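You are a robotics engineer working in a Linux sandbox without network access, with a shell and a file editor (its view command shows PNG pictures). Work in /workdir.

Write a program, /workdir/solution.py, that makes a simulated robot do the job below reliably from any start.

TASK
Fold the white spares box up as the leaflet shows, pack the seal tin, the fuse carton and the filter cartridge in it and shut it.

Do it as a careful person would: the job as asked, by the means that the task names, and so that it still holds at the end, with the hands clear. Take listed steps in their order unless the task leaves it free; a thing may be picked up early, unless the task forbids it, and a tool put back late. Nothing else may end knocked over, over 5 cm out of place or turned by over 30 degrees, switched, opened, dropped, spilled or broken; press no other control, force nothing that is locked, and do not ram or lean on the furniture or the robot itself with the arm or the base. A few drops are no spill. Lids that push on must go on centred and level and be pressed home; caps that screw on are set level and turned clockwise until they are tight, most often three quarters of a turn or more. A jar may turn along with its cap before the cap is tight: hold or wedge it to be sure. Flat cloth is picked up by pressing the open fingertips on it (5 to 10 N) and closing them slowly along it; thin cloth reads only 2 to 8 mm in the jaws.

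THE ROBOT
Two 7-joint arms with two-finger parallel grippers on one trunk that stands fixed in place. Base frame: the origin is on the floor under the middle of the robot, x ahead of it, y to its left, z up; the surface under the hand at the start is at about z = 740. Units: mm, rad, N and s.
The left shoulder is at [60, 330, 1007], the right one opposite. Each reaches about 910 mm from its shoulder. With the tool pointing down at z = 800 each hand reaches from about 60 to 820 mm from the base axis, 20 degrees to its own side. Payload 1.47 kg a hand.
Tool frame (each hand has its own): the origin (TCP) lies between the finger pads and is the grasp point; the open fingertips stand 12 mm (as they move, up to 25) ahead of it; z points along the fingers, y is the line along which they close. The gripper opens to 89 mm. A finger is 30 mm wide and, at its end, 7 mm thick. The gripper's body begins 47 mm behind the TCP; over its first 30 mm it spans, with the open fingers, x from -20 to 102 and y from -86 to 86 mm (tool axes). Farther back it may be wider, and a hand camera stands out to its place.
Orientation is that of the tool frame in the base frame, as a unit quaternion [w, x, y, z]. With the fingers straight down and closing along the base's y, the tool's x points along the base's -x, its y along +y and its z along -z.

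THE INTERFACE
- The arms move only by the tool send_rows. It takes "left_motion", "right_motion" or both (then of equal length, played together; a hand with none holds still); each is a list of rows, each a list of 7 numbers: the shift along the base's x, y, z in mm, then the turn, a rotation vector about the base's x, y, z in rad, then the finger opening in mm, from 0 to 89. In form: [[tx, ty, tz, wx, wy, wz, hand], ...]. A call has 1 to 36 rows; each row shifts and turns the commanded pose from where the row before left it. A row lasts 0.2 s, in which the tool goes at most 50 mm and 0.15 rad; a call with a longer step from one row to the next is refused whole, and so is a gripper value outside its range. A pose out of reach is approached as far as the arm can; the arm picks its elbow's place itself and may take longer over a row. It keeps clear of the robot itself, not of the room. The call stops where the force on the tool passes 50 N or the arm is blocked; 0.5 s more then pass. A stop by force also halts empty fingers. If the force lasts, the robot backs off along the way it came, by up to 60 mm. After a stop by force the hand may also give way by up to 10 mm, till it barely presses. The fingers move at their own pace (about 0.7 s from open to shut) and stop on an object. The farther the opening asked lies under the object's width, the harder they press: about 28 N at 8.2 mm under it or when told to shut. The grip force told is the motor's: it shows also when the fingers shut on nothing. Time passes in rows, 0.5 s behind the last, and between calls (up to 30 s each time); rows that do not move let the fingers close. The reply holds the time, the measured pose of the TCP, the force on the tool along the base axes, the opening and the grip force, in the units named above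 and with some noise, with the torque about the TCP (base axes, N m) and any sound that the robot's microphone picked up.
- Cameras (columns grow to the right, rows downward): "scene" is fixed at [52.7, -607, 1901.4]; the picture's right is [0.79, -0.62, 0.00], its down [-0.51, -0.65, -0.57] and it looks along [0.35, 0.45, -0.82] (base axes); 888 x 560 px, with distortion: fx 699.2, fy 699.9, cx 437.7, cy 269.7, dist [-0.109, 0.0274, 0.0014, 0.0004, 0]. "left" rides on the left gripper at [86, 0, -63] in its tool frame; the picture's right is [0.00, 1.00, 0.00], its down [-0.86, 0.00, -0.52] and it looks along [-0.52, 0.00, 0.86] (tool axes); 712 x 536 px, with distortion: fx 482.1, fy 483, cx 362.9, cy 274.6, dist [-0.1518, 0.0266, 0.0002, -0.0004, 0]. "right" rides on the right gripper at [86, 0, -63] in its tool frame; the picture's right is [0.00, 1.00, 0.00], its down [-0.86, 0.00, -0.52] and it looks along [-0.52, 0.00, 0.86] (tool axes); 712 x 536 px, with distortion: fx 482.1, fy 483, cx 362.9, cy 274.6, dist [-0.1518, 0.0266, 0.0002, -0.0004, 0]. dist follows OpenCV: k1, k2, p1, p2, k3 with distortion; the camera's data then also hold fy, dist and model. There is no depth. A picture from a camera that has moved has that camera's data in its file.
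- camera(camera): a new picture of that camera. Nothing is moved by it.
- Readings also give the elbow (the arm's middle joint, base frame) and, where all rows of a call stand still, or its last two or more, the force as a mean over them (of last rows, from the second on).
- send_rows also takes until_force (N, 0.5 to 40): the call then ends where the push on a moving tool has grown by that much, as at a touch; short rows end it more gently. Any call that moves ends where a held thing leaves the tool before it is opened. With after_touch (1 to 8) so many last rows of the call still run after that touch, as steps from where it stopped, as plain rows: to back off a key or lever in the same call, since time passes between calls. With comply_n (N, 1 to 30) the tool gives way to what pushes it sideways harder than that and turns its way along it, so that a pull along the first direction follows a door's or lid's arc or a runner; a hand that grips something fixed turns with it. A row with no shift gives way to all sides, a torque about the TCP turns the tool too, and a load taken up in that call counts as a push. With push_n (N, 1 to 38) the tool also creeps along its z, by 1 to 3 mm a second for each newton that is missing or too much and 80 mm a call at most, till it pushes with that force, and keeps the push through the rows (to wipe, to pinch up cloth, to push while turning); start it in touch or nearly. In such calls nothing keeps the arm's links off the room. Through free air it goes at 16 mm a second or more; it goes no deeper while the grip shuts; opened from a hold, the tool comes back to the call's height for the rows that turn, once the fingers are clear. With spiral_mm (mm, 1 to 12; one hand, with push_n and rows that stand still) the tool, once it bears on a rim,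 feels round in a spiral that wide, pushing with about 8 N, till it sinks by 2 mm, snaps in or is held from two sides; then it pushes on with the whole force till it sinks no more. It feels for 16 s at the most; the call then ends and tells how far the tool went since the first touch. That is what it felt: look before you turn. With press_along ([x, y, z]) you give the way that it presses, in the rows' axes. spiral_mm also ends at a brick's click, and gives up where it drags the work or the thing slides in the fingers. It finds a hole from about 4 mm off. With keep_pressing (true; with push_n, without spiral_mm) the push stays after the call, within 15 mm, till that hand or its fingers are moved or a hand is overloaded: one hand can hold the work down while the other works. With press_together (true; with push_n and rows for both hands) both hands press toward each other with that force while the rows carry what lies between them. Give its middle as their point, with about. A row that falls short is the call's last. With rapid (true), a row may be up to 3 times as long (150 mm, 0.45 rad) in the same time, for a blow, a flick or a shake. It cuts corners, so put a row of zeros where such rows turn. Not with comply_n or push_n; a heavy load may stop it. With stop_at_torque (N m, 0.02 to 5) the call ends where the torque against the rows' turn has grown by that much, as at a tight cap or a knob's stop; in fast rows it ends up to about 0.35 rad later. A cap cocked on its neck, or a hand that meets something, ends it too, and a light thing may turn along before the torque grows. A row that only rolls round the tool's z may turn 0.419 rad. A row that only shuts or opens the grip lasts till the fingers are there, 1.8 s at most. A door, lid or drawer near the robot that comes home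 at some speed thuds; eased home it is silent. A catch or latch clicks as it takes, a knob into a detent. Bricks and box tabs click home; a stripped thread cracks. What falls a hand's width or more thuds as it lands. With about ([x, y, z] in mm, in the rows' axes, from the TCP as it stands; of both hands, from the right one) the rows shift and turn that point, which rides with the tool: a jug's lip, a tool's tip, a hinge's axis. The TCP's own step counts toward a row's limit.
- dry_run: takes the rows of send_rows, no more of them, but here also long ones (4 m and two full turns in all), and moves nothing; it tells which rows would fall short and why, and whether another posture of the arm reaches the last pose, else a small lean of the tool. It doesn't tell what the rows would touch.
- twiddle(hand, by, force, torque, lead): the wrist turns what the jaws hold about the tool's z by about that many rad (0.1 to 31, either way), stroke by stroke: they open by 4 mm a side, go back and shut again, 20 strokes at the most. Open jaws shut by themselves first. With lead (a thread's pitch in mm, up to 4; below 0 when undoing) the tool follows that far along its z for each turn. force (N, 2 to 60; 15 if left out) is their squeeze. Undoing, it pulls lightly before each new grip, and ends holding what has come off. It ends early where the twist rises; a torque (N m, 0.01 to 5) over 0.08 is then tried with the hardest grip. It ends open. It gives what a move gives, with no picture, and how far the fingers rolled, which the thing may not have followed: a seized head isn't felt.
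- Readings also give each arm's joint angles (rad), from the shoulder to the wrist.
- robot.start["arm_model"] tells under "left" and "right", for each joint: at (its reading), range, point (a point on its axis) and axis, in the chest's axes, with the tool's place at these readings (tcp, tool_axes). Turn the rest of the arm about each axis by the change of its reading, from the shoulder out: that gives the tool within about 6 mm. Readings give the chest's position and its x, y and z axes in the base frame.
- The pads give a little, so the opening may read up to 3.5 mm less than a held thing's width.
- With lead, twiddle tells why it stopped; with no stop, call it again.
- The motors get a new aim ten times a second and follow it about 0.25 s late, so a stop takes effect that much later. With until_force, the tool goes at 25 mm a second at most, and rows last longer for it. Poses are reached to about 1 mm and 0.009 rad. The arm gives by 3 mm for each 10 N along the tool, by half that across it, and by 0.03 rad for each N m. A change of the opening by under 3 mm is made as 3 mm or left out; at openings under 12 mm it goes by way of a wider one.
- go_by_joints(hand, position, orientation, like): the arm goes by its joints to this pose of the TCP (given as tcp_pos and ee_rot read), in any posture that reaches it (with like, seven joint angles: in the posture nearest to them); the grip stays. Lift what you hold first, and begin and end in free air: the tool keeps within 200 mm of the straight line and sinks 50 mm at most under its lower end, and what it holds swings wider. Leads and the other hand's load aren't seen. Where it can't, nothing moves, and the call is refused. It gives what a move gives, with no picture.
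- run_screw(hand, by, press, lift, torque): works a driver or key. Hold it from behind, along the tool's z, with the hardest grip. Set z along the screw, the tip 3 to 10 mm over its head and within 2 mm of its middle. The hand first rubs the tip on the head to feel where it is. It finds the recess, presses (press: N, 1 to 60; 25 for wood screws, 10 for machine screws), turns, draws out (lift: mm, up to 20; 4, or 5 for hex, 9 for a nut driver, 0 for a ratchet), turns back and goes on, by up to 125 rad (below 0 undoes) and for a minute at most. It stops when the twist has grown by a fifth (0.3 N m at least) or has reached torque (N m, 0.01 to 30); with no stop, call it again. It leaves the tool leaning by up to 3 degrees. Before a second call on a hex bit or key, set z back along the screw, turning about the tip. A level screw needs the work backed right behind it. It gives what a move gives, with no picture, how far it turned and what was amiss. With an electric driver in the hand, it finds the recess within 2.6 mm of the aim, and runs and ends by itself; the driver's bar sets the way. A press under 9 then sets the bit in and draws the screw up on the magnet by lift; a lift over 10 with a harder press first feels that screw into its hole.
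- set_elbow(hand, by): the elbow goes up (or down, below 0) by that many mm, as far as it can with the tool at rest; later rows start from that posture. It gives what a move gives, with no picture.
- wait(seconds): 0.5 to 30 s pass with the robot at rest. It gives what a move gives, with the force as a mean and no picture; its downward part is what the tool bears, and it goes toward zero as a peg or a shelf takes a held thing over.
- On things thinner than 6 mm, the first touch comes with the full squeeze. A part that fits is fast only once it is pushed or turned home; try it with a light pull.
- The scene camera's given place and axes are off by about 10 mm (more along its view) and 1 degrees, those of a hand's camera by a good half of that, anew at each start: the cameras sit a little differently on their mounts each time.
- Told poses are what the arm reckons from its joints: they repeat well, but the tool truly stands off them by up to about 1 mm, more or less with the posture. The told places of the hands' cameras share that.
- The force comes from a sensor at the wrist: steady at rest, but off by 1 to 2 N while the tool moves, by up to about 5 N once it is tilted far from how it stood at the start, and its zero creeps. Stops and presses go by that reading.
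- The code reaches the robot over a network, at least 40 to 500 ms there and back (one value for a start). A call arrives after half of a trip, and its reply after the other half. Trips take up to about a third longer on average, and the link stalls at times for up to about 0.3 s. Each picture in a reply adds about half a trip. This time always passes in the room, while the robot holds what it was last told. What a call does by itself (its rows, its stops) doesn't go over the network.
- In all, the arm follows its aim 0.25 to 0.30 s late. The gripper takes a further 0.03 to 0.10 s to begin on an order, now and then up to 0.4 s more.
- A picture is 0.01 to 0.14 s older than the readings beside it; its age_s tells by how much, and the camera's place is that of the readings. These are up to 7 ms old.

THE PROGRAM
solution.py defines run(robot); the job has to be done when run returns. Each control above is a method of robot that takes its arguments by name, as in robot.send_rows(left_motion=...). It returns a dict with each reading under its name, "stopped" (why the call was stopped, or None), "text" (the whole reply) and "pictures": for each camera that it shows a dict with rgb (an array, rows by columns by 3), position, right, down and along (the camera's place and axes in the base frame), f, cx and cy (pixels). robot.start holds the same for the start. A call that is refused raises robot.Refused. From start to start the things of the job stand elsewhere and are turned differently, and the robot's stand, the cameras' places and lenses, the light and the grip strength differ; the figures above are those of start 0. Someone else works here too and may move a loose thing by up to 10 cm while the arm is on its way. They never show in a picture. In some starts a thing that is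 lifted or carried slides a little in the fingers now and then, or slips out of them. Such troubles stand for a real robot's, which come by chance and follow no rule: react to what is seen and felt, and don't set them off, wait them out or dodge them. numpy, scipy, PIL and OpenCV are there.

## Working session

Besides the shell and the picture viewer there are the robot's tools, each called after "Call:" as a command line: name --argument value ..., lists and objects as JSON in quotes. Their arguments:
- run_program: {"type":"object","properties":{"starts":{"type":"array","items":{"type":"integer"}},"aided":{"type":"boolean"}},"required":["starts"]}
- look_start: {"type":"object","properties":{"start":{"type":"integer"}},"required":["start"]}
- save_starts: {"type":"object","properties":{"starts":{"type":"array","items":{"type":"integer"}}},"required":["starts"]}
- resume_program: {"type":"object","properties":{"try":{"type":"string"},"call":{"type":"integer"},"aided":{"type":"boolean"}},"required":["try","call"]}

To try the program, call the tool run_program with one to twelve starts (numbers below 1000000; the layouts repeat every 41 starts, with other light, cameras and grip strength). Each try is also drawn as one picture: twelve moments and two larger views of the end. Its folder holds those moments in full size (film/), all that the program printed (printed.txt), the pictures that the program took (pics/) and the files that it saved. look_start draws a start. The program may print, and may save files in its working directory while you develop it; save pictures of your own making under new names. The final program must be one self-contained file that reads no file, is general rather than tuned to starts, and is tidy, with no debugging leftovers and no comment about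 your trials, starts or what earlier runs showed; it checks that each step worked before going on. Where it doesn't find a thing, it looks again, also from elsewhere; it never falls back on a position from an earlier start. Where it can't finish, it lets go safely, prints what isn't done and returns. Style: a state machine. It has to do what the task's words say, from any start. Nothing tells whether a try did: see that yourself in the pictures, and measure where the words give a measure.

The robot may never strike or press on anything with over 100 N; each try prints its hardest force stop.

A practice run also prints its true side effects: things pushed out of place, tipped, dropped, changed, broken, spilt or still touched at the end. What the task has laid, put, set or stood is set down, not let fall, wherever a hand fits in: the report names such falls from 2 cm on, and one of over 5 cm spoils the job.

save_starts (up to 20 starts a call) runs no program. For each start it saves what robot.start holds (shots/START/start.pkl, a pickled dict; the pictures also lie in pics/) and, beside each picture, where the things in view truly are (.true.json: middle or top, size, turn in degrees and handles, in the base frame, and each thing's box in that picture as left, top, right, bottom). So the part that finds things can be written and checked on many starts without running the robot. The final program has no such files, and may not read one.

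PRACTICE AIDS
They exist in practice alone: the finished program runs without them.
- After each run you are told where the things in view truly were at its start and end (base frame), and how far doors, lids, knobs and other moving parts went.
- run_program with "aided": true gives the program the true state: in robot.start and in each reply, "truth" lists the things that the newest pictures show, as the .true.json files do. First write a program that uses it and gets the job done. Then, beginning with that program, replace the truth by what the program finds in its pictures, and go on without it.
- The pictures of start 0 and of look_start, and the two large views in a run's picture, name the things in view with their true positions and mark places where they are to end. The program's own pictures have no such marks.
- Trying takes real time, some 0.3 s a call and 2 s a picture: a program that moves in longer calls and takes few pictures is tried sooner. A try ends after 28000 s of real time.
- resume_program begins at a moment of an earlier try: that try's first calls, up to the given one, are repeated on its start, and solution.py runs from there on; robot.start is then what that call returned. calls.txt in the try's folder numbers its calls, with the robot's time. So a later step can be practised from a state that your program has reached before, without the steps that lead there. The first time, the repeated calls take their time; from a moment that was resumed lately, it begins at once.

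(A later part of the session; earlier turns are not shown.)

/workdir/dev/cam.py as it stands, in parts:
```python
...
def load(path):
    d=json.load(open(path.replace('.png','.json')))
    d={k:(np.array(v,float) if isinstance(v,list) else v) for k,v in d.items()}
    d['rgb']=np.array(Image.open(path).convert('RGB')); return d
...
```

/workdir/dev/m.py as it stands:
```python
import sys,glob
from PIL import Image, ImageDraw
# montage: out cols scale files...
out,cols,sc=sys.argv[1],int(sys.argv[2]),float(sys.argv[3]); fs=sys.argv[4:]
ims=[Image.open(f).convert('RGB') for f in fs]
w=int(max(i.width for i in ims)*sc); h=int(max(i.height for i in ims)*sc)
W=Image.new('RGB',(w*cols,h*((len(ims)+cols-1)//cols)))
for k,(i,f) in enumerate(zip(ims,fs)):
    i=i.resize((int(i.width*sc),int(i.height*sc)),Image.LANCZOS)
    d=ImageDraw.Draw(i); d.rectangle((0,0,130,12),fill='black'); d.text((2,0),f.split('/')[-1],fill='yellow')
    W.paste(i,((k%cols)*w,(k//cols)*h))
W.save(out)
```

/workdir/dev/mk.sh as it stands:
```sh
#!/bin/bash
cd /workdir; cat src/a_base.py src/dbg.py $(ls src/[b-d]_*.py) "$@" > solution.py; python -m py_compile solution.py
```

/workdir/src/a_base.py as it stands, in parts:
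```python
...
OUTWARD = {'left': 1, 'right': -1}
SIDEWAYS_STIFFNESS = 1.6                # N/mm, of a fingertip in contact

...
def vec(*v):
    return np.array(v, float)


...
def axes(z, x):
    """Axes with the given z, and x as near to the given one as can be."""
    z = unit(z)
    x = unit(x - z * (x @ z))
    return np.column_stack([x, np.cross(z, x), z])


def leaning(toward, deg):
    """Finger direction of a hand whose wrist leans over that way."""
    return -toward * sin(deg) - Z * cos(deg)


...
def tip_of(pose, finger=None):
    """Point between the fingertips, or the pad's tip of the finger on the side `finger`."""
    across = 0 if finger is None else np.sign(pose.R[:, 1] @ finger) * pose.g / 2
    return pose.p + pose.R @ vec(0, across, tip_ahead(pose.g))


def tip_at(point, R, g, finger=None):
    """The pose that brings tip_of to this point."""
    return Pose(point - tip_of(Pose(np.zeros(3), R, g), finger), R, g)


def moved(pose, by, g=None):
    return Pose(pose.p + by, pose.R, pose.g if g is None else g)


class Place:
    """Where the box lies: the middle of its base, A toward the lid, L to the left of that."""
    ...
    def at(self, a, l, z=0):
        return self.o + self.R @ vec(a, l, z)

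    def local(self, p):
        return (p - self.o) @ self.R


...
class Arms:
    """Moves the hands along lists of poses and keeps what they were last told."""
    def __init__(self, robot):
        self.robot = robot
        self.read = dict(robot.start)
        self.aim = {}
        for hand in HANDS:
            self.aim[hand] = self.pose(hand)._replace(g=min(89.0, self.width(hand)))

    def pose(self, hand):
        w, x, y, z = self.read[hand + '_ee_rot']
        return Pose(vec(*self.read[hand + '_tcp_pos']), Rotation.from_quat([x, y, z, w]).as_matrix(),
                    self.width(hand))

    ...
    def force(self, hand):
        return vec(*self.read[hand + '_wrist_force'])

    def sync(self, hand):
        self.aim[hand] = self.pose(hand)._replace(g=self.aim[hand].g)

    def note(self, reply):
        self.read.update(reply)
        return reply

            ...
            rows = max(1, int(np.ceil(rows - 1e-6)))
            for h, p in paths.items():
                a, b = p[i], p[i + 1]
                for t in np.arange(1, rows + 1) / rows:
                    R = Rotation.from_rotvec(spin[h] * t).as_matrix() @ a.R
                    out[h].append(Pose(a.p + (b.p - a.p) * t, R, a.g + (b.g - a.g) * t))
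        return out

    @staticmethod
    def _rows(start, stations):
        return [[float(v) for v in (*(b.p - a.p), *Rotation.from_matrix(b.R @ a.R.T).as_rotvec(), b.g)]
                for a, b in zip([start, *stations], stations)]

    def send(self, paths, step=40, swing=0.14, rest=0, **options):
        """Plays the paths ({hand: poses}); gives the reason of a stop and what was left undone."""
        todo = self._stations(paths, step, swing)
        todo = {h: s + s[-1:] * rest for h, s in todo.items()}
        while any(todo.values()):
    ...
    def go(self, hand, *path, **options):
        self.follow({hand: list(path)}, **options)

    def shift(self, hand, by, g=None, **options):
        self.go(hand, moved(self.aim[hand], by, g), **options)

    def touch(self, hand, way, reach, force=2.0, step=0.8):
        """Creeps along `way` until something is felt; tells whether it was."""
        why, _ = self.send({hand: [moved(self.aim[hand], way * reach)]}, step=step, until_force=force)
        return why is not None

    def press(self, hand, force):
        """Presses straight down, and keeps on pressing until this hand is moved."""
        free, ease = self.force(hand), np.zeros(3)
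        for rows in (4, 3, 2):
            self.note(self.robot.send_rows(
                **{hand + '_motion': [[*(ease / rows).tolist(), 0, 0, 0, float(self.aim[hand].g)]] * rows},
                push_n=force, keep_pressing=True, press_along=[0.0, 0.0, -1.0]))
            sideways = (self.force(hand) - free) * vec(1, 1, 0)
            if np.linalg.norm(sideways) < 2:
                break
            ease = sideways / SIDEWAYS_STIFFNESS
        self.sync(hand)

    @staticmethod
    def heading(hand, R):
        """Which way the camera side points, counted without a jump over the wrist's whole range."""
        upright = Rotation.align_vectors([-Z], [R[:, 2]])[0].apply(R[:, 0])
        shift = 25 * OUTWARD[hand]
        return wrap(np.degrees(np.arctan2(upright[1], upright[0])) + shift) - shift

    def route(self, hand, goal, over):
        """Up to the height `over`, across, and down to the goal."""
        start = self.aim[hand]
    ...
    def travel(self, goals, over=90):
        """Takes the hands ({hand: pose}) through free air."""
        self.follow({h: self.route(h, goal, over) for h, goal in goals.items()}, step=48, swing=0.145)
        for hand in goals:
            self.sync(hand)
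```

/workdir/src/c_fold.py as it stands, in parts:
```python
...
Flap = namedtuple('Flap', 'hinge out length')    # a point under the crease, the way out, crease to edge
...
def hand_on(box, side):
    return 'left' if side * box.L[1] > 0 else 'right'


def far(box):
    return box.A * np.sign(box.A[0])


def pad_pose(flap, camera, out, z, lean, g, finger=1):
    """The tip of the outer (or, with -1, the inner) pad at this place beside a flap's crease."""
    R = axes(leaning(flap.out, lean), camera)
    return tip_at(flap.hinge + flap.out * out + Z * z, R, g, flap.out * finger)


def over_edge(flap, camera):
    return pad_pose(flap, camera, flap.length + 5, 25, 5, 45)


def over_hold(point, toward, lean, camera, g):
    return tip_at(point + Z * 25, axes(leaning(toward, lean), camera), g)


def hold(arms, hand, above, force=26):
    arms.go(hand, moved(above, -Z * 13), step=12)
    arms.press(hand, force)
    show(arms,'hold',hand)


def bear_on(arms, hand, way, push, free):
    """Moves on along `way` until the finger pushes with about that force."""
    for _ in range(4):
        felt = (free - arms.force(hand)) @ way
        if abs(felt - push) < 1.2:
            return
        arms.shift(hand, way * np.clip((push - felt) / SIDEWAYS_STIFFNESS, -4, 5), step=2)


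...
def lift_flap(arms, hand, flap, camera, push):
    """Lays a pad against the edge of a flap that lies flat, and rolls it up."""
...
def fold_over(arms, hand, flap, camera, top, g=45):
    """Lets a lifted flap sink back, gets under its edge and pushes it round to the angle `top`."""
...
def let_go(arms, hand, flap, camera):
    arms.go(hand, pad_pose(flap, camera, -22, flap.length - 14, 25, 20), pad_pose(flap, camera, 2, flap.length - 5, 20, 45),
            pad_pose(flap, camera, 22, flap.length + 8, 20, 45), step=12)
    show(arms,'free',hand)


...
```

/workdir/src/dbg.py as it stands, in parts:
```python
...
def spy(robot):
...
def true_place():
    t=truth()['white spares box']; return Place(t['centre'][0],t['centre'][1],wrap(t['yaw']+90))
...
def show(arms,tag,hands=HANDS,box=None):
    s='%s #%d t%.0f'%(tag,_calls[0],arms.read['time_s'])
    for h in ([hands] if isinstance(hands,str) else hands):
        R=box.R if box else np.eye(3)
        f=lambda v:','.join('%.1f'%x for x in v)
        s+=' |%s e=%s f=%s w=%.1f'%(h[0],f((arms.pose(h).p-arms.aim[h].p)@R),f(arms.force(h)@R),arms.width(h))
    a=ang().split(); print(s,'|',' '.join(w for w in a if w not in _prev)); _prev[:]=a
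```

Call:
resume_program --try "024_start0" --call 87 --aided true

```text
start 0: the program ran to its end; ended at 228 s after 15 calls; force stops 0; side effects: spares box front is still touched; spares box inner is still touched; spares box right back ear is still touched; spares box left back ear is still touched; picture: runs/026_start0/film.png
truly, at the start (base frame, mm): white spares box middle [449.0, 150.0, 741.0], turned -84.0 degrees; seal tin middle [550.0, -46.0, 750.0], turned 47.0 degrees; white spares box inside top [450.0, 151.0, 743.0], turned -84.0 degrees; fuse carton middle [438.0, -118.0, 750.0], turned -50.0 degrees; filter cartridge middle [510.0, -211.0, 750.0], turned -146.0 degrees; white spares box front wall middle [357.0, 141.0, 741.0], turned to -0.0 degrees (shut 90.0, open 0.0); white spares box left side middle [438.0, 257.0, 741.0], turned to -0.0 degrees (shut 90.0, open 0.0); white spares box back wall middle [540.0, 160.0, 741.0], turned to -0.0 degrees (shut 90.0, open 0.0); white spares box wall top middle [328.0, 138.0, 741.0], turned to -0.0 degrees (shut 90.0, open 0.0); white spares box right side middle [460.0, 44.0, 741.0], turned to -0.0 degrees (shut 90.0, open 0.0); white spares box left front ear middle [346.0, 247.0, 741.0], turned to -0.0 degrees (shut 90.0, open 0.0); white spares box inner wall middle [300.0, 135.0, 741.0], turned to -0.0 degrees (shut 90.0, open 0.0); white spares box right front ear middle [368.0, 35.0, 741.0], turned to -0.0 degrees (shut 90.0, open 0.0); white spares box left back ear middle [529.0, 266.0, 741.0], turned to 0.0 degrees (shut 90.0, open 0.0); white spares box right back ear middle [551.0, 53.0, 741.0], turned to 0.0 degrees (shut 90.0, open 0.0); white spares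 box lid middle [627.0, 169.0, 741.0], turned to -0.0 degrees (shut 90.0, open 0.0)
truly, at the end (base frame, mm): white spares box middle [446.0, 151.0, 741.0], turned -84.0 degrees; seal tin middle [550.0, -46.0, 750.0], turned 47.0 degrees; white spares box inside top [448.0, 151.0, 743.0], turned -84.0 degrees; fuse carton middle [438.0, -118.0, 750.0], turned -50.0 degrees; filter cartridge middle [510.0, -211.0, 750.0], turned -146.0 degrees; white spares box wall top middle [382.0, 144.0, 792.0], turned to 94.0 degrees (shut 90.0, open 0.0); white spares box inner wall middle [394.0, 145.0, 768.0], turned to 66.9 degrees (shut 90.0, open 0.0); white spares box front wall middle [379.0, 144.0, 767.0], turned to 88.8 degrees (shut 90.0, open 0.0); white spares box back wall middle [538.0, 160.0, 741.0], turned to 0.1 degrees (shut 90.0, open 0.0); white spares box left front ear middle [377.0, 195.0, 766.0], turned to 89.6 degrees (shut 90.0, open 0.0); white spares box right front ear middle [388.0, 93.0, 766.0], turned to 89.6 degrees (shut 90.0, open 0.0); white spares box right back ear middle [517.0, 106.0, 766.0], turned to 84.8 degrees (shut 90.0, open 0.0); white spares box left back ear middle [510.0, 211.0, 766.0], turned to 76.7 degrees (shut 90.0, open 0.0); white spares box left side middle [437.0, 231.0, 767.0], turned to 91.5 degrees (shut 90.0, open 0.0); white spares box right side middle [454.0, 70.0, 767.0], turned to 91.5 degrees (shut 90.0, open 0.0); white spares box lid middle [624.0, 169.0, 742.0], turned to -0.1 degrees (shut 90.0, open 0.0)
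truly, parts that move: white spares box front wall turns from 90 (shut) to 0 (open) degrees: -0 at the start, -0 to 90 on the way, 88.8 at the end; white spares box left side turns from 90 (shut) to 0 (open) degrees: -0 at the start, -0 to 92 on the way, 91.5 at the end; white spares box back wall turns from 90 (shut) to 0 (open) degrees: -0 at the start, -0 to 0.4 on the way, 0.1 at the end; white spares box wall top turns from 90 (shut) to 0 (open) degrees: -0 at the start, -0 to 97.5 on the way, 94 at the end; white spares box right side turns from 90 (shut) to 0 (open) degrees: -0 at the start, -0 to 92 on the way, 91.5 at the end; white spares box left front ear turns from 90 (shut) to 0 (open) degrees: -0 at the start, -0 to 89.6 on the way, 89.6 at the end; white spares box inner wall turns from 90 (shut) to 0 (open) degrees: -0 at the start, -0 to 68.1 on the way, 66.9 at the end; white spares box right front ear turns from 90 (shut) to 0 (open) degrees: -0 at the start, -0 to 89.6 on the way, 89.6 at the end
push #2 t211 |r e=-0.6,-0.5,0.4 f=-0.7,0.6,1.5 w=62.0 | FW=90 IW=13 LBE=79 LFE=90 LS=92 RBE=84 RFE=90 RS=92 WT=60 @449,152,6
push(0, 43) #3 t213 |r e=-0.5,-0.4,0.8 f=-0.3,0.7,3.1 w=62.4 | IW=19 RBE=87 WT=70
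push(20, 42) #4 t214 |r e=-0.7,-0.0,1.5 f=-1.4,0.8,4.7 w=55.8 | IW=35 LBE=80 WT=73
   STOP 5 stopped in row 2 (right hand): the held thing left the tool; the commanded pose is now the
push(40, 40) #6 t217 |r e=0.3,-0.2,1.2 f=0.9,0.4,3.2 w=44.1 | FW=89 IW=42 RBE=88 WT=84
   STOP 7 stopped in row 2 (right hand): the held thing left the tool; the commanded pose is now the
push(60, 38) #8 t219 |r e=0.2,-0.2,0.6 f=0.4,-0.4,2.8 w=31.6 | FW=88 IW=47 WT=97
push(70, 37) #9 t221 |r e=0.0,0.1,0.8 f=0.2,-0.5,3.5 w=25.0 | FW=89 IW=57 WT=98
push(80, 36) #10 t222 |r e=1.5,-0.1,1.4 f=1.8,-0.1,3.8 w=21.1 | IW=62 WT=97
squeezed #12 t225 |r e=3.1,-0.0,1.6 f=3.2,-0.2,3.2 w=20.3 | IW=68 WT=93
open #14 t227 |r e=0.5,-0.3,-0.1 f=2.6,-0.1,0.4 w=21.1 | IW=67 LBE=77 RBE=85 WT=94 @446,151,6
```

```bash
cd /workdir && tail -16 runs/026_start0/calls.txt; cat > dev/r.py <<'E'

def run(robot):
    robot=spy(robot); arms=Arms(robot)
    box=Place(449,152,6); hand='right'; camera=-box.L
    wall = Flap(box.at(-66.5, 0), -box.A, 58)
    def inner(out, z, lean, g):
        return pad_pose(wall, camera, out, z, lean, g, -1)
    for w in [(-31,19,0,34),(-33,13,0,36),(-35,6,0,38),(-27,6,0,30),(-20,6,0,22),(-4.5,6,0,0)]:
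        arms.go(hand, inner(*w), step=3, rest=2)
        show(arms,str(w),hand,box)
    robot.camera(camera=hand)
    arms.go(hand, inner(-14, 8, 0, 25), rest=2)
    show(arms,'open',hand,box)
    arms.robot.camera(camera=hand)
E
dev/mk.sh dev/e7.py dev/r.py
```

```text
87 204.6 s camera
88 206.8 s send_rows
89 211.2 s send_rows
90 212.9 s send_rows
91 214.1 s send_rows
92 215.6 s send_rows
93 216.7 s send_rows
94 218.1 s send_rows
95 219.2 s send_rows
96 220.9 s send_rows
97 222.5 s send_rows
98 222.8 s camera
99 224.6 s send_rows
100 224.9 s camera
101 227.2 s send_rows
102 227.6 s camera
```

Call:
resume_program --try "026_start0" --call 95 --aided true

```text
start 0: the program ran to its end; ended at 233 s after 9 calls; force stops 0; side effects: spares box right back ear is still touched; spares box left back ear is still touched; picture: runs/027_start0/film.png
truly, at the start (base frame, mm): white spares box middle [449.0, 150.0, 741.0], turned -84.0 degrees; seal tin middle [550.0, -46.0, 750.0], turned 47.0 degrees; white spares box inside top [450.0, 151.0, 743.0], turned -84.0 degrees; fuse carton middle [438.0, -118.0, 750.0], turned -50.0 degrees; filter cartridge middle [510.0, -211.0, 750.0], turned -146.0 degrees; white spares box front wall middle [357.0, 141.0, 741.0], turned to -0.0 degrees (shut 90.0, open 0.0); white spares box left side middle [438.0, 257.0, 741.0], turned to -0.0 degrees (shut 90.0, open 0.0); white spares box back wall middle [540.0, 160.0, 741.0], turned to -0.0 degrees (shut 90.0, open 0.0); white spares box wall top middle [328.0, 138.0, 741.0], turned to -0.0 degrees (shut 90.0, open 0.0); white spares box right side middle [460.0, 44.0, 741.0], turned to -0.0 degrees (shut 90.0, open 0.0); white spares box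 left front ear middle [346.0, 247.0, 741.0], turned to -0.0 degrees (shut 90.0, open 0.0); white spares box inner wall middle [300.0, 135.0, 741.0], turned to -0.0 degrees (shut 90.0, open 0.0); white spares box right front ear middle [368.0, 35.0, 741.0], turned to -0.0 degrees (shut 90.0, open 0.0); white spares box left back ear middle [529.0, 266.0, 741.0], turned to 0.0 degrees (shut 90.0, open 0.0); white spares box right back ear middle [551.0, 53.0, 741.0], turned to 0.0 degrees (shut 90.0, open 0.0); white spares box lid middle [627.0, 169.0, 741.0], turned to -0.0 degrees (shut 90.0, open 0.0)
truly, at the end (base frame, mm): white spares box middle [449.0, 152.0, 742.0], turned -84.0 degrees; seal tin middle [550.0, -46.0, 750.0], turned 47.0 degrees; white spares box inside top [451.0, 152.0, 743.0], turned -84.0 degrees; fuse carton middle [438.0, -118.0, 750.0], turned -50.0 degrees; filter cartridge middle [510.0, -211.0, 750.0], turned -146.0 degrees; white spares box front wall middle [383.0, 145.0, 768.0], turned to 89.8 degrees (shut 90.0, open 0.0); white spares box inner wall middle [390.0, 146.0, 770.0], turned to 107.7 degrees (shut 90.0, open 0.0); white spares box wall top middle [386.0, 145.0, 794.0], turned to 71.0 degrees (shut 90.0, open 0.0); white spares box back wall middle [541.0, 161.0, 741.0], turned to 0.4 degrees (shut 90.0, open 0.0); white spares box left front ear middle [381.0, 197.0, 767.0], turned to 89.6 degrees (shut 90.0, open 0.0); white spares box right front ear middle [391.0, 94.0, 767.0], turned to 89.6 degrees (shut 90.0, open 0.0); white spares box right back ear middle [518.0, 106.0, 766.0], turned to 88.0 degrees (shut 90.0, open 0.0); white spares box left back ear middle [512.0, 211.0, 766.0], turned to 80.1 degrees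 (shut 90.0, open 0.0); white spares box left side middle [441.0, 232.0, 768.0], turned to 91.7 degrees (shut 90.0, open 0.0); white spares box right side middle [457.0, 71.0, 768.0], turned to 91.7 degrees (shut 90.0, open 0.0); white spares box lid middle [627.0, 170.0, 742.0], turned to -0.0 degrees (shut 90.0, open 0.0)
truly, parts that move: white spares box front wall turns from 90 (shut) to 0 (open) degrees: -0 at the start, -0 to 90 on the way, 89.8 at the end; white spares box left side turns from 90 (shut) to 0 (open) degrees: -0 at the start, -0 to 92 on the way, 91.7 at the end; white spares box back wall turns from 90 (shut) to 0 (open) degrees: -0 at the start, -0 to 1.2 on the way, 0.4 at the end; white spares box wall top turns from 90 (shut) to 0 (open) degrees: -0 at the start, -0 to 97.4 on the way, 71 at the end; white spares box right side turns from 90 (shut) to 0 (open) degrees: -0 at the start, -0 to 92 on the way, 91.7 at the end; white spares box left front ear turns from 90 (shut) to 0 (open) degrees: -0 at the start, -0 to 89.6 on the way, 89.6 at the end; white spares box inner wall turns from 90 (shut) to 0 (open) degrees: -0 at the start, -0 to 109.6 on the way, 107.7 at the end; white spares box right front ear turns from 90 (shut) to 0 (open) degrees: -0 at the start, -0 to 89.6 on the way, 89.6 at the end
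(-31, 19, 0, 34) #1 t221 |r e=0.6,0.5,0.4 f=1.2,-0.7,3.5 w=34.3 | FW=88 IW=46 LBE=80 LFE=90 LS=92 RBE=88 RFE=90 RS=92 WT=97 @449,152,6
(-33, 13, 0, 36) #2 t223 |r e=-0.4,0.7,0.7 f=1.1,-0.0,3.4 w=34.3 | IW=50
(-35, 6, 0, 38) #3 t224 |r e=0.2,-0.2,-0.8 f=1.9,0.3,1.6 w=37.8 | IW=48
(-27, 6, 0, 30) #4 t226 |r e=-0.0,-0.1,-1.2 f=2.3,-0.2,0.5 w=30.0 | BW=1 FW=89 IW=58 LBE=79 RBE=87 @448,151,6 TILT1
(-20, 6, 0, 22) #5 t228 |r e=-0.4,-0.0,-1.1 f=1.5,0.0,0.6 w=25.0 | IW=71 LBE=78 RBE=86 WT=91 @447,151,6
(-4.5, 6, 0, 0) #6 t230 |r e=-1.6,0.4,-1.7 f=-2.1,-0.1,0.5 w=9.4 | FW=90 IW=110 LBE=80 RBE=88 WT=70 @449,152,6
open #8 t232 |r e=0.1,-0.1,-1.1 f=0.2,0.3,0.5 w=25.4 | IW=108 WT=71
```

```bash
cd /workdir && python dev/m.py tmp/m.png 2 1 $(ls runs/027_start0/pics/*.png | tail -2); python - <<'E'
import pickle
with open('runs/027_start0/log.pkl','rb') as fh:
    L=[]
    while True:
        try: L.append(pickle.load(fh))
        except EOFError: break
for n,name,kw,r in L[5:6]:
    print({k:v for k,v in r.items() if k!='truth'})
E
```

```text
{'stopped': None, 'time_s': 230.1, 'left_tcp_pos': [524.3, 158.0, 787.1], 'left_ee_rot': [0.005, 0.991, 0.049, -0.127], 'left_wrist_force': [0.0, -0.6, 6.1], 'left_mean force': [0.02, -0.56, 6.26], 'left_still pressing with': 13, 'left_moment': [0.16, -0.03, -0.04], 'left_width': 73.3, 'left_gripper_force': 0.4, 'left_joint angles': [0.091, 0.513, 0.25, 1.883, -0.024, 0.993, 0.438], 'left_elbow': [246.1, 300.0, 1236.9], 'right_tcp_pos': [385.7, 145.7, 768.9], 'right_ee_rot': [0.002, 0.741, -0.671, -0.001], 'right_wrist_force': [-2.1, -0.3, 0.5], 'right_mean force': [-1.31, -0.16, 1.41], 'right_moment': [-0.02, 0.21, 0.01], 'right_width': 9.4, 'right_gripper_force': 19.9, 'right_joint angles': [1.363, 0.675, -0.45, 1.766, 0.396, 0.794, 2.187],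 'right_elbow': [128.2, -119.2, 1206.1], "right joints allow a turn about the tool's z of": [1.222, -6.109], 'chest position': [-0.0, 0.0, 1006.9], 'chest axes': [[1.0, 0.0, 0.0001], [0.0, 1.0, 0.0], [-0.0001, 0.0, 1.0]]}
```

View /workdir/tmp/m.png

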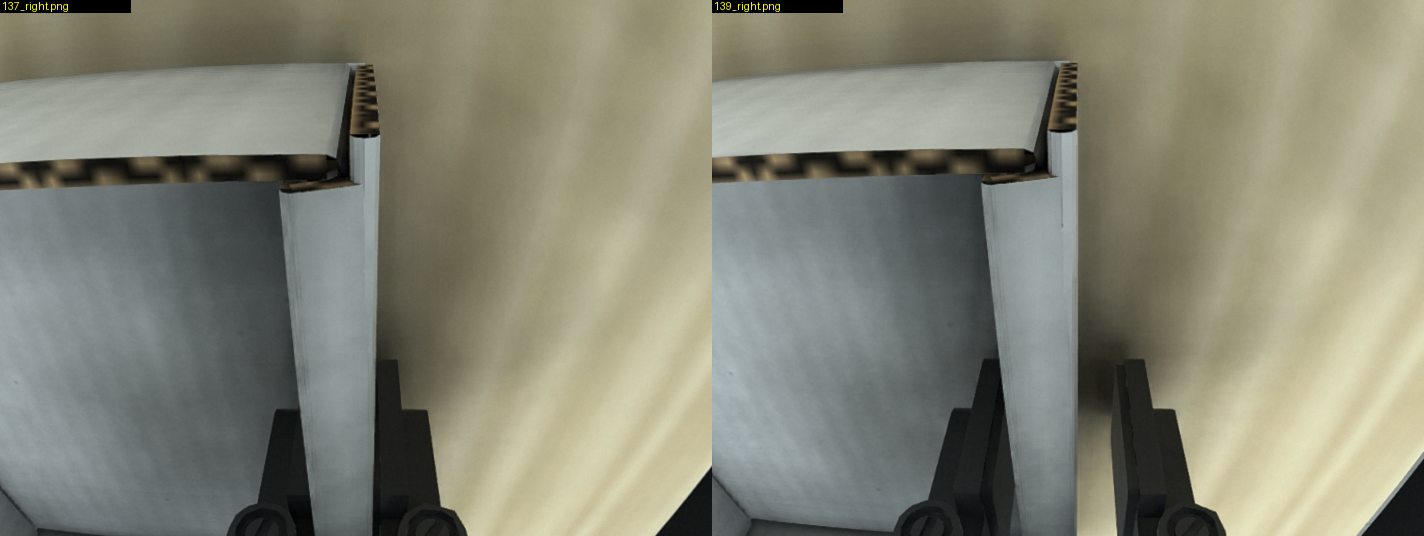

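```bash
cd /workdir && tail -3 runs/027_start0/calls.txt; cat > dev/r.py <<'E'

def run(robot):
    robot=spy(robot); arms=Arms(robot)
    box=Place(449,152,6); hand='right'; camera=-box.L
    R=axes(-Z,camera)
    arms.go(hand, tip_at(box.at(-62.5,0,70),R,25), tip_at(box.at(-61,0,62),R,0), step=12, rest=2)
    show(arms,'above',hand,box)
    arms.touch(hand,-Z,10)
    show(arms,'touch z%.1f'%box.local(tip_of(arms.pose(hand)))[2],hand,box)
    for i in range(6):
        arms.shift(hand,-Z*2,rest=1)
        show(arms,'press z%.1f'%box.local(tip_of(arms.pose(hand)))[2],hand,box)
    print(arms.read['text'][:900])
    arms.shift(hand,Z*50)
    show(arms,'up',hand,box)
    arms.shift('left',Z*60,89)
    robot.camera(camera='left')
    show(arms,'free',hand,box)
    arms.travel({'right':tip_at(box.at(-62,-200,150),R,60)})
    arms.travel({'left':tip_at(box.at(-20,0,80),axes(leaning(box.A,15),box.A),80)})
    robot.camera(camera='left')
E
dev/mk.sh dev/e7.py dev/r.py
```

```text
102 230.4 s camera
103 232.1 s send_rows
104 232.3 s camera
```

Call:
resume_program --try "027_start0" --call 104 --aided true

```text
start 0: the program ran to its end; ended at 256 s after 14 calls; force stops 0; side effects: none; picture: runs/028_start0/film.png
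truly, at the start (base frame, mm): white spares box middle [449.0, 150.0, 741.0], turned -84.0 degrees; seal tin middle [550.0, -46.0, 750.0], turned 47.0 degrees; white spares box inside top [450.0, 151.0, 743.0], turned -84.0 degrees; fuse carton middle [438.0, -118.0, 750.0], turned -50.0 degrees; filter cartridge middle [510.0, -211.0, 750.0], turned -146.0 degrees; white spares box front wall middle [357.0, 141.0, 741.0], turned to -0.0 degrees (shut 90.0, open 0.0); white spares box left side middle [438.0, 257.0, 741.0], turned to -0.0 degrees (shut 90.0, open 0.0); white spares box back wall middle [540.0, 160.0, 741.0], turned to -0.0 degrees (shut 90.0, open 0.0); white spares box wall top middle [328.0, 138.0, 741.0], turned to -0.0 degrees (shut 90.0, open 0.0); white spares box right side middle [460.0, 44.0, 741.0], turned to -0.0 degrees (shut 90.0, open 0.0); white spares box left front ear middle [346.0, 247.0, 741.0], turned to -0.0 degrees (shut 90.0, open 0.0); white spares box inner wall middle [300.0, 135.0, 741.0], turned to -0.0 degrees (shut 90.0, open 0.0); white spares box right front ear middle [368.0, 35.0, 741.0], turned to -0.0 degrees (shut 90.0, open 0.0); white spares box left back ear middle [529.0, 266.0, 741.0], turned to 0.0 degrees (shut 90.0, open 0.0); white spares box right back ear middle [551.0, 53.0, 741.0], turned to 0.0 degrees (shut 90.0, open 0.0); white spares box lid middle [627.0, 169.0, 741.0], turned to -0.0 degrees (shut 90.0, open 0.0)
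truly, at the end (base frame, mm): white spares box middle [448.0, 151.0, 741.0], turned -84.0 degrees; seal tin middle [550.0, -46.0, 750.0], turned 47.0 degrees; white spares box inside top [450.0, 151.0, 743.0], turned -84.0 degrees; fuse carton middle [438.0, -118.0, 750.0], turned -50.0 degrees; filter cartridge middle [510.0, -211.0, 750.0], turned -146.0 degrees; white spares box wall top middle [385.0, 145.0, 794.0], turned to 71.8 degrees (shut 90.0, open 0.0); white spares box inner wall middle [389.0, 145.0, 769.0], turned to 107.0 degrees (shut 90.0, open 0.0); white spares box front wall middle [382.0, 144.0, 767.0], turned to 89.7 degrees (shut 90.0, open 0.0); white spares box left front ear middle [380.0, 196.0, 766.0], turned to 89.6 degrees (shut 90.0, open 0.0); white spares box right front ear middle [390.0, 94.0, 766.0], turned to 89.6 degrees (shut 90.0, open 0.0); white spares box left side middle [440.0, 232.0, 767.0], turned to 91.7 degrees (shut 90.0, open 0.0); white spares box right side middle [457.0, 71.0, 767.0], turned to 91.7 degrees (shut 90.0, open 0.0); white spares box left back ear middle [511.0, 211.0, 766.0], turned to 79.4 degrees (shut 90.0, open 0.0); white spares box right back ear middle [520.0, 106.0, 766.0], turned to 82.2 degrees (shut 90.0, open 0.0); white spares box back wall middle [540.0, 161.0, 742.0], turned to 0.0 degrees (shut 90.0, open 0.0); white spares box lid middle [626.0, 170.0, 742.0], turned to -0.0 degrees (shut 90.0, open 0.0)
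truly, parts that move: white spares box front wall turns from 90 (shut) to 0 (open) degrees: -0 at the start, -0 to 90 on the way, 89.7 at the end; white spares box left side turns from 90 (shut) to 0 (open) degrees: -0 at the start, -0 to 91.8 on the way, 91.7 at the end; white spares box back wall turns from 90 (shut) to 0 (open) degrees: -0 at the start, -0 to 1.2 on the way, 0 at the end; white spares box wall top turns from 90 (shut) to 0 (open) degrees: -0 at the start, -0 to 97.4 on the way, 71.8 at the end; white spares box right side turns from 90 (shut) to 0 (open) degrees: -0 at the start, -0 to 91.7 on the way, 91.7 at the end; white spares box left front ear turns from 90 (shut) to 0 (open) degrees: -0 at the start, -0 to 89.6 on the way, 89.6 at the end; white spares box inner wall turns from 90 (shut) to 0 (open) degrees: -0 at the start, -0 to 109.6 on the way, 107 at the end; white spares box right front ear turns from 90 (shut) to 0 (open) degrees: -0 at the start, -0 to 89.6 on the way, 89.6 at the end
above #1 t235 |r e=-0.9,-0.4,-0.4 f=0.3,-0.0,0.6 w=0.0 | FW=90 IW=108 LBE=80 LS=92 RBE=88 RFE=90 RS=92 WT=71 @449,152,6
touch z55.6 #2 t238 |r e=-0.5,0.1,0.0 f=0.3,-0.0,0.9 w=0.0 | 
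press z55.5 #3 t240 |r e=-0.4,0.0,1.9 f=-1.6,-0.3,3.8 w=0.0 | 
press z55.3 #4 t241 |r e=-0.3,0.1,3.7 f=-2.4,-2.4,7.3 w=0.0 | 
press z55.2 #5 t242 |r e=-0.2,0.1,5.6 f=-3.1,-3.1,9.3 w=0.0 | 
press z55.1 #6 t244 |r e=-0.3,0.1,7.5 f=-3.0,-2.9,12.0 w=0.0 | IW=107
press z54.7 #7 t245 |r e=-0.5,0.5,9.1 f=-4.4,-4.6,15.4 w=0.0 | WT=72
press z54.6 #8 t246 |r e=-0.4,0.5,11.0 f=-5.6,-5.8,18.9 w=0.0 | 
time_s: 246.1
left_tcp_pos: [524.1, 157.9, 786.9]
left_ee_rot: [0.004, 0.991, 0.048, -0.127]
left_wrist_force: [0.4, -0.5, 5.7]
left_still pressing with: 13
left_moment: [0.16, -0.03, -0.06]
left_width: 72.9
left_gripper_force: 0.2
left_joint angles: [0.091, 0.513, 0.248, 1.883, -0.024, 0.993, 0.436]
left_elbow: [246.2, 300.0, 1237.1]
right_tcp_pos: [387.9, 146.1, 819.2]
right_ee_rot: [-0.001, 0.744, -0.669, 0.002]
right_wrist_force: [-5.0, -6.4, 18.9]
right_moment: [-0.24, 0.19, 0.02]
right_width: 0.0
right_gripper_force: 21.7
right_joint angles: [1.382, 0.586, -0.483, 1.751, 0.335, 0.887, 2.217]
right_elbow: [122.1, -136.9, 1225.2]
right joints allow a turn about the tool's z of: [1.222, -6.109]
chest position: [-0.3, -0.2, 1006.9]
chest axes: [[1.0, 0.0, 0.0004], [0.0, 1.0, 0.0003], [-0.0004, -0.0003, 1.0]]
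up #9 t248 |r e=-1.0,-0.4,-0.4 f=0.1,0.3,0.3 w=0.0 | 
free #11 t249 |r e=-0.9,-0.3,-0.6 f=0.2,0.3,0.4 w=0.0 | LBE=79 LFE=90 RBE=82 @448,151,6
```

```bash
cd /workdir && python dev/m.py tmp/m.png 2 1.3 $(ls runs/028_start0/pics/*.png | tail -2)
```

```text
(no output)
```

View /workdir/tmp/m.png

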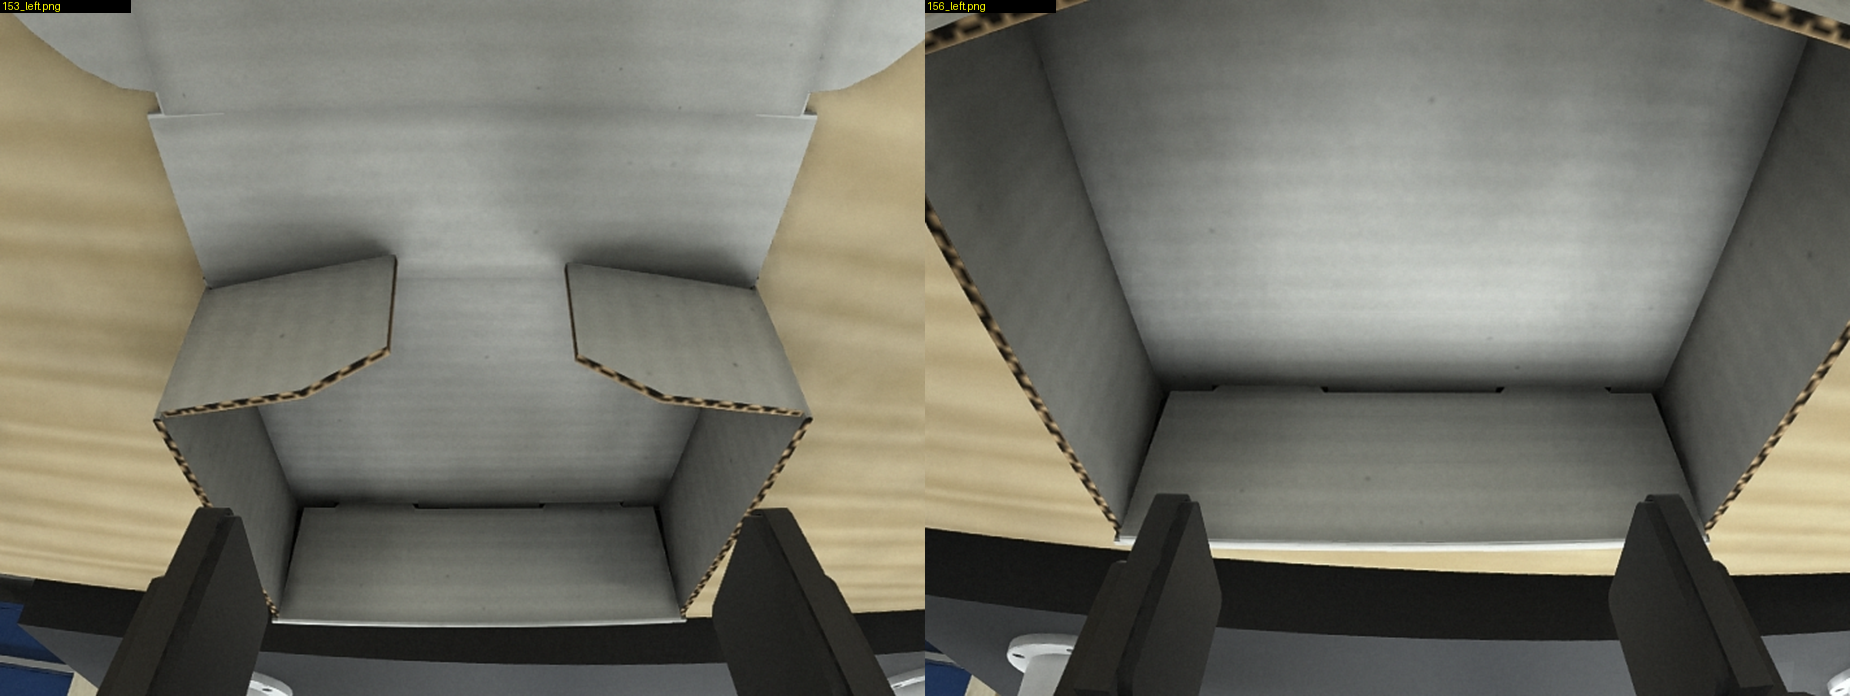

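```bash
cd /workdir && cat > dev/r.py <<'E'

def run(robot):
    robot=spy(robot); arms=Arms(robot)
    box=Place(449,152,6); hand='right'; camera=-box.L
    R=axes(-Z,camera)
    arms.go(hand, tip_at(box.at(-62.8,0,14),R,25), step=12)
    arms.go(hand, tip_at(box.at(-62.8,0,14),R,0), step=12, rest=2)
    show(arms,'shut',hand,box)
    for i in range(5):
        arms.shift(hand,-Z*3,rest=1)
        show(arms,'down z%.1f'%box.local(tip_of(arms.pose(hand)))[2],hand,box)
    arms.shift(hand,Z*12,rest=1)
    arms.shift(hand,Z*1,25,rest=1)
    show(arms,'open',hand,box)
    arms.go(hand, tip_at(box.at(-62.5,0,70),R,25), tip_at(box.at(-61,0,62),R,0),tip_at(box.at(-61,0,57),R,0), step=12, rest=2)
    for f in (20,30,38):
        arms.press(hand,f)
        show(arms,'press z%.1f'%box.local(tip_of(arms.pose(hand)))[2],hand,box)
    arms.shift(hand,Z*50)
    show(arms,'up',hand,box)
E
dev/mk.sh dev/e7.py dev/r.py
```

```text
(no output)
```

Call:
resume_program --try "027_start0" --call 104 --aided true

```text
start 0: the program ran to its end; ended at 259 s after 18 calls; force stops 0; side effects: spares box right back ear is still touched; spares box left back ear is still touched; picture: runs/029_start0/film.png
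truly, at the start (base frame, mm): white spares box middle [449.0, 150.0, 741.0], turned -84.0 degrees; seal tin middle [550.0, -46.0, 750.0], turned 47.0 degrees; white spares box inside top [450.0, 151.0, 743.0], turned -84.0 degrees; fuse carton middle [438.0, -118.0, 750.0], turned -50.0 degrees; filter cartridge middle [510.0, -211.0, 750.0], turned -146.0 degrees; white spares box front wall middle [357.0, 141.0, 741.0], turned to -0.0 degrees (shut 90.0, open 0.0); white spares box left side middle [438.0, 257.0, 741.0], turned to -0.0 degrees (shut 90.0, open 0.0); white spares box back wall middle [540.0, 160.0, 741.0], turned to -0.0 degrees (shut 90.0, open 0.0); white spares box wall top middle [328.0, 138.0, 741.0], turned to -0.0 degrees (shut 90.0, open 0.0); white spares box right side middle [460.0, 44.0, 741.0], turned to -0.0 degrees (shut 90.0, open 0.0); white spares box left front ear middle [346.0, 247.0, 741.0], turned to -0.0 degrees (shut 90.0, open 0.0); white spares box inner wall middle [300.0, 135.0, 741.0], turned to -0.0 degrees (shut 90.0, open 0.0); white spares box right front ear middle [368.0, 35.0, 741.0], turned to -0.0 degrees (shut 90.0, open 0.0); white spares box left back ear middle [529.0, 266.0, 741.0], turned to 0.0 degrees (shut 90.0, open 0.0); white spares box right back ear middle [551.0, 53.0, 741.0], turned to 0.0 degrees (shut 90.0, open 0.0); white spares box lid middle [627.0, 169.0, 741.0], turned to -0.0 degrees (shut 90.0, open 0.0)
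truly, at the end (base frame, mm): white spares box middle [445.0, 149.0, 742.0], turned -82.0 degrees; seal tin middle [550.0, -46.0, 750.0], turned 47.0 degrees; white spares box inside top [447.0, 149.0, 743.0], turned -82.0 degrees; fuse carton middle [438.0, -118.0, 750.0], turned -50.0 degrees; filter cartridge middle [510.0, -211.0, 750.0], turned -146.0 degrees; white spares box wall top middle [382.0, 139.0, 793.0], turned to 94.2 degrees (shut 90.0, open 0.0); white spares box back wall middle [536.0, 162.0, 741.0], turned to 0.3 degrees (shut 90.0, open 0.0); white spares box right back ear middle [518.0, 106.0, 766.0], turned to 85.1 degrees (shut 90.0, open 0.0); white spares box left back ear middle [507.0, 211.0, 766.0], turned to 75.4 degrees (shut 90.0, open 0.0); white spares box front wall middle [379.0, 139.0, 768.0], turned to 89.5 degrees (shut 90.0, open 0.0); white spares box inner wall middle [386.0, 140.0, 767.0], turned to 85.0 degrees (shut 90.0, open 0.0); white spares box right front ear middle [390.0, 88.0, 767.0], turned to 89.6 degrees (shut 90.0, open 0.0); white spares box lid middle [622.0, 175.0, 742.0], turned to -0.0 degrees (shut 90.0, open 0.0); white spares box right side middle [457.0, 69.0, 767.0], turned to 91.5 degrees (shut 90.0, open 0.0); white spares box left side middle [433.0, 229.0, 767.0], turned to 91.5 degrees (shut 90.0, open 0.0); white spares box right lid wing middle [639.0, 80.0, 742.0], turned to 0.1 degrees (shut 90.0, open 0.0)
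truly, parts that move: white spares box front wall turns from 90 (shut) to 0 (open) degrees: -0 at the start, -0 to 90.6 on the way, 89.5 at the end; white spares box left side turns from 90 (shut) to 0 (open) degrees: -0 at the start, -0 to 91.7 on the way, 91.5 at the end; white spares box back wall turns from 90 (shut) to 0 (open) degrees: -0 at the start, -0 to 0.4 on the way, 0.3 at the end; white spares box wall top turns from 90 (shut) to 0 (open) degrees: -0 at the start, -0 to 94.2 on the way, 94.2 at the end; white spares box right side turns from 90 (shut) to 0 (open) degrees: -0 at the start, -0 to 91.7 on the way, 91.5 at the end; white spares box left front ear turns from 90 (shut) to 0 (open) degrees: -0 at the start, -0 to -0 on the way, -0 at the end; white spares box inner wall turns from 90 (shut) to 0 (open) degrees: -0 at the start, -0 to 108.5 on the way, 85 at the end; white spares box right front ear turns from 90 (shut) to 0 (open) degrees: -0 at the start, -0 to 90.1 on the way, 89.6 at the end
shut #2 t235 |r e=-0.7,-0.8,-0.3 f=-1.8,-1.7,0.5 w=9.8 | FW=90 IW=108 LBE=80 LS=92 RBE=88 RFE=90 RS=92 WT=72 @449,152,6
down z12.9 #3 t237 |r e=-0.2,0.2,2.3 f=-2.6,-3.4,3.9 w=9.8 | @450,153,6
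down z12.8 #4 t238 |r e=-0.0,0.4,5.2 f=-2.3,-2.4,7.5 w=9.8 | LBE=81 RBE=89
down z12.7 #5 t239 |r e=0.1,0.5,8.1 f=-4.9,-4.8,14.1 w=9.8 | 
down z12.7 #6 t240 |r e=0.1,0.5,11.1 f=-7.7,-7.4,20.3 w=9.8 | WT=73
down z12.6 #7 t242 |r e=0.3,0.6,14.0 f=-9.1,-9.1,25.0 w=9.8 | IW=107
open #9 t244 |r e=-0.2,-0.3,-0.5 f=0.2,0.5,0.4 w=25.4 | IW=105 WT=74
   SOUND 11 heard: click, click
press z53.4 #12 t250 |r e=0.0,0.0,0.0 f=1.2,1.3,15.9 w=0.0 | IW=91 LBE=82 WT=88
press z52.8 #14 t253 |r e=0.0,0.0,0.0 f=1.5,2.0,28.1 w=0.0 | IW=86 WT=94
press z52.6 #17 t258 |r e=0.0,0.0,0.0 f=-0.9,-0.6,40.3 w=0.0 | IW=85
up #18 t259 |r e=-8.2,-8.8,-28.3 f=0.2,0.7,0.3 w=0.0 | LBE=75 RBE=85 @445,149,8
```

```bash
cd /workdir && sed -n 112,122p runs/029_start0/calls.txt; python - <<'E'
s=open('src/a_base.py').read()
old=s[s.index("    def press(self"):s.index("    @staticmethod\n    def heading")]
new='''    def press(self, hand, force):
        """Presses straight down, and keeps on pressing until this hand is moved."""
        free, ease = self.force(hand), np.zeros(3)
        self.strain[hand] = -Z * force / STIFFNESS
        for rows in (4, 3, 2):
            self.note(self.robot.send_rows(
                **{hand + '_motion': [[*(ease / rows).tolist(), 0, 0, 0, float(self.aim[hand].g)]] * rows},
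                push_n=force, keep_pressing=True, press_along=[0.0, 0.0, -1.0]))
            self.strain[hand] += ease
            sideways = (self.force(hand) - free) * vec(1, 1, 0)
            if np.linalg.norm(sideways) < 2:
                break
            ease = sideways / STIFFNESS
        self.sync(hand)

    def release(self, hand):
        """Takes a press back the way it was built up, so that nothing is dragged along."""
        if hand in self.strain:
            self.shift(hand, Z * 8 - self.strain.pop(hand), step=12)
            self.sync(hand)

'''
s=s.replace(old,new).replace('SIDEWAYS_STIFFNESS = 1.6                #','STIFFNESS = 1.6                         #').replace("        self.aim = {}\n","        self.aim, self.strain = {}, {}\n")
s=s.replace('''through free air."""
''','''through free air."""
        for hand in goals:
            self.release(hand)
''')
open('src/a_base.py','w').write(s)
s=open('src/c_fold.py').read().replace('SIDEWAYS_STIFFNESS','STIFFNESS')
open('src/c_fold.py','w').write(s)
E
cat >> dev/e7.py <<'E'
def wings(robot,arms,top=170):
    for side in (1,-1):
        box=true_place()
        hand=hand_on(box,side); other=hand_on(box,-side); out=box.L*side
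        flap=Flap(box.at(188,side*75),out,43.5)
        above=over_hold(box.at(152,-side*15,0),-out,25,-out,50)
        if side==1: arms.travel({hand:tip_at(box.at(100,side*160,150),axes(-Z,far(box)),45),other:tip_at(box.at(0,-side*100,150),axes(-Z,-out),50)})
        arms.travel({hand:over_edge(flap,far(box)),other:above})
        hold(arms,other,above)
        lift_flap(arms,hand,flap,far(box),10)
        fold_over(arms,hand,flap,far(box),top); let_go(arms,hand,flap,far(box))
        robot.camera(camera=hand)
    box=true_place()
    flap=Flap(box.at(237,side*20),box.A,42)
    arms.travel({hand:over_edge(flap,out)})
    robot.camera(camera=hand)
    lift_flap(arms,hand,flap,out,10)
    fold_over(arms,hand,flap,out,180); let_go(arms,hand,flap,out)
    robot.camera(camera=hand)
E
cat > dev/r.py <<'E'

def run(robot):
    robot=spy(robot); arms=Arms(robot)
    arms.strain={'right':vec(-4,-4,-12),'left':-Z*5}
    arms.release('right'); arms.release('left')
    robot.camera(camera='left'); show(arms,'start')
    wings(robot,arms)
E
dev/mk.sh dev/e7.py dev/r.py
```

```text
112 243.1 s send_rows
113 244.3 s send_rows
114 247.0 s send_rows
115 248.8 s send_rows
116 250.2 s send_rows
117 251.9 s send_rows
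118 253.4 s send_rows
119 255.1 s send_rows
120 256.6 s send_rows
121 257.9 s send_rows
122 259.1 s send_rows
```

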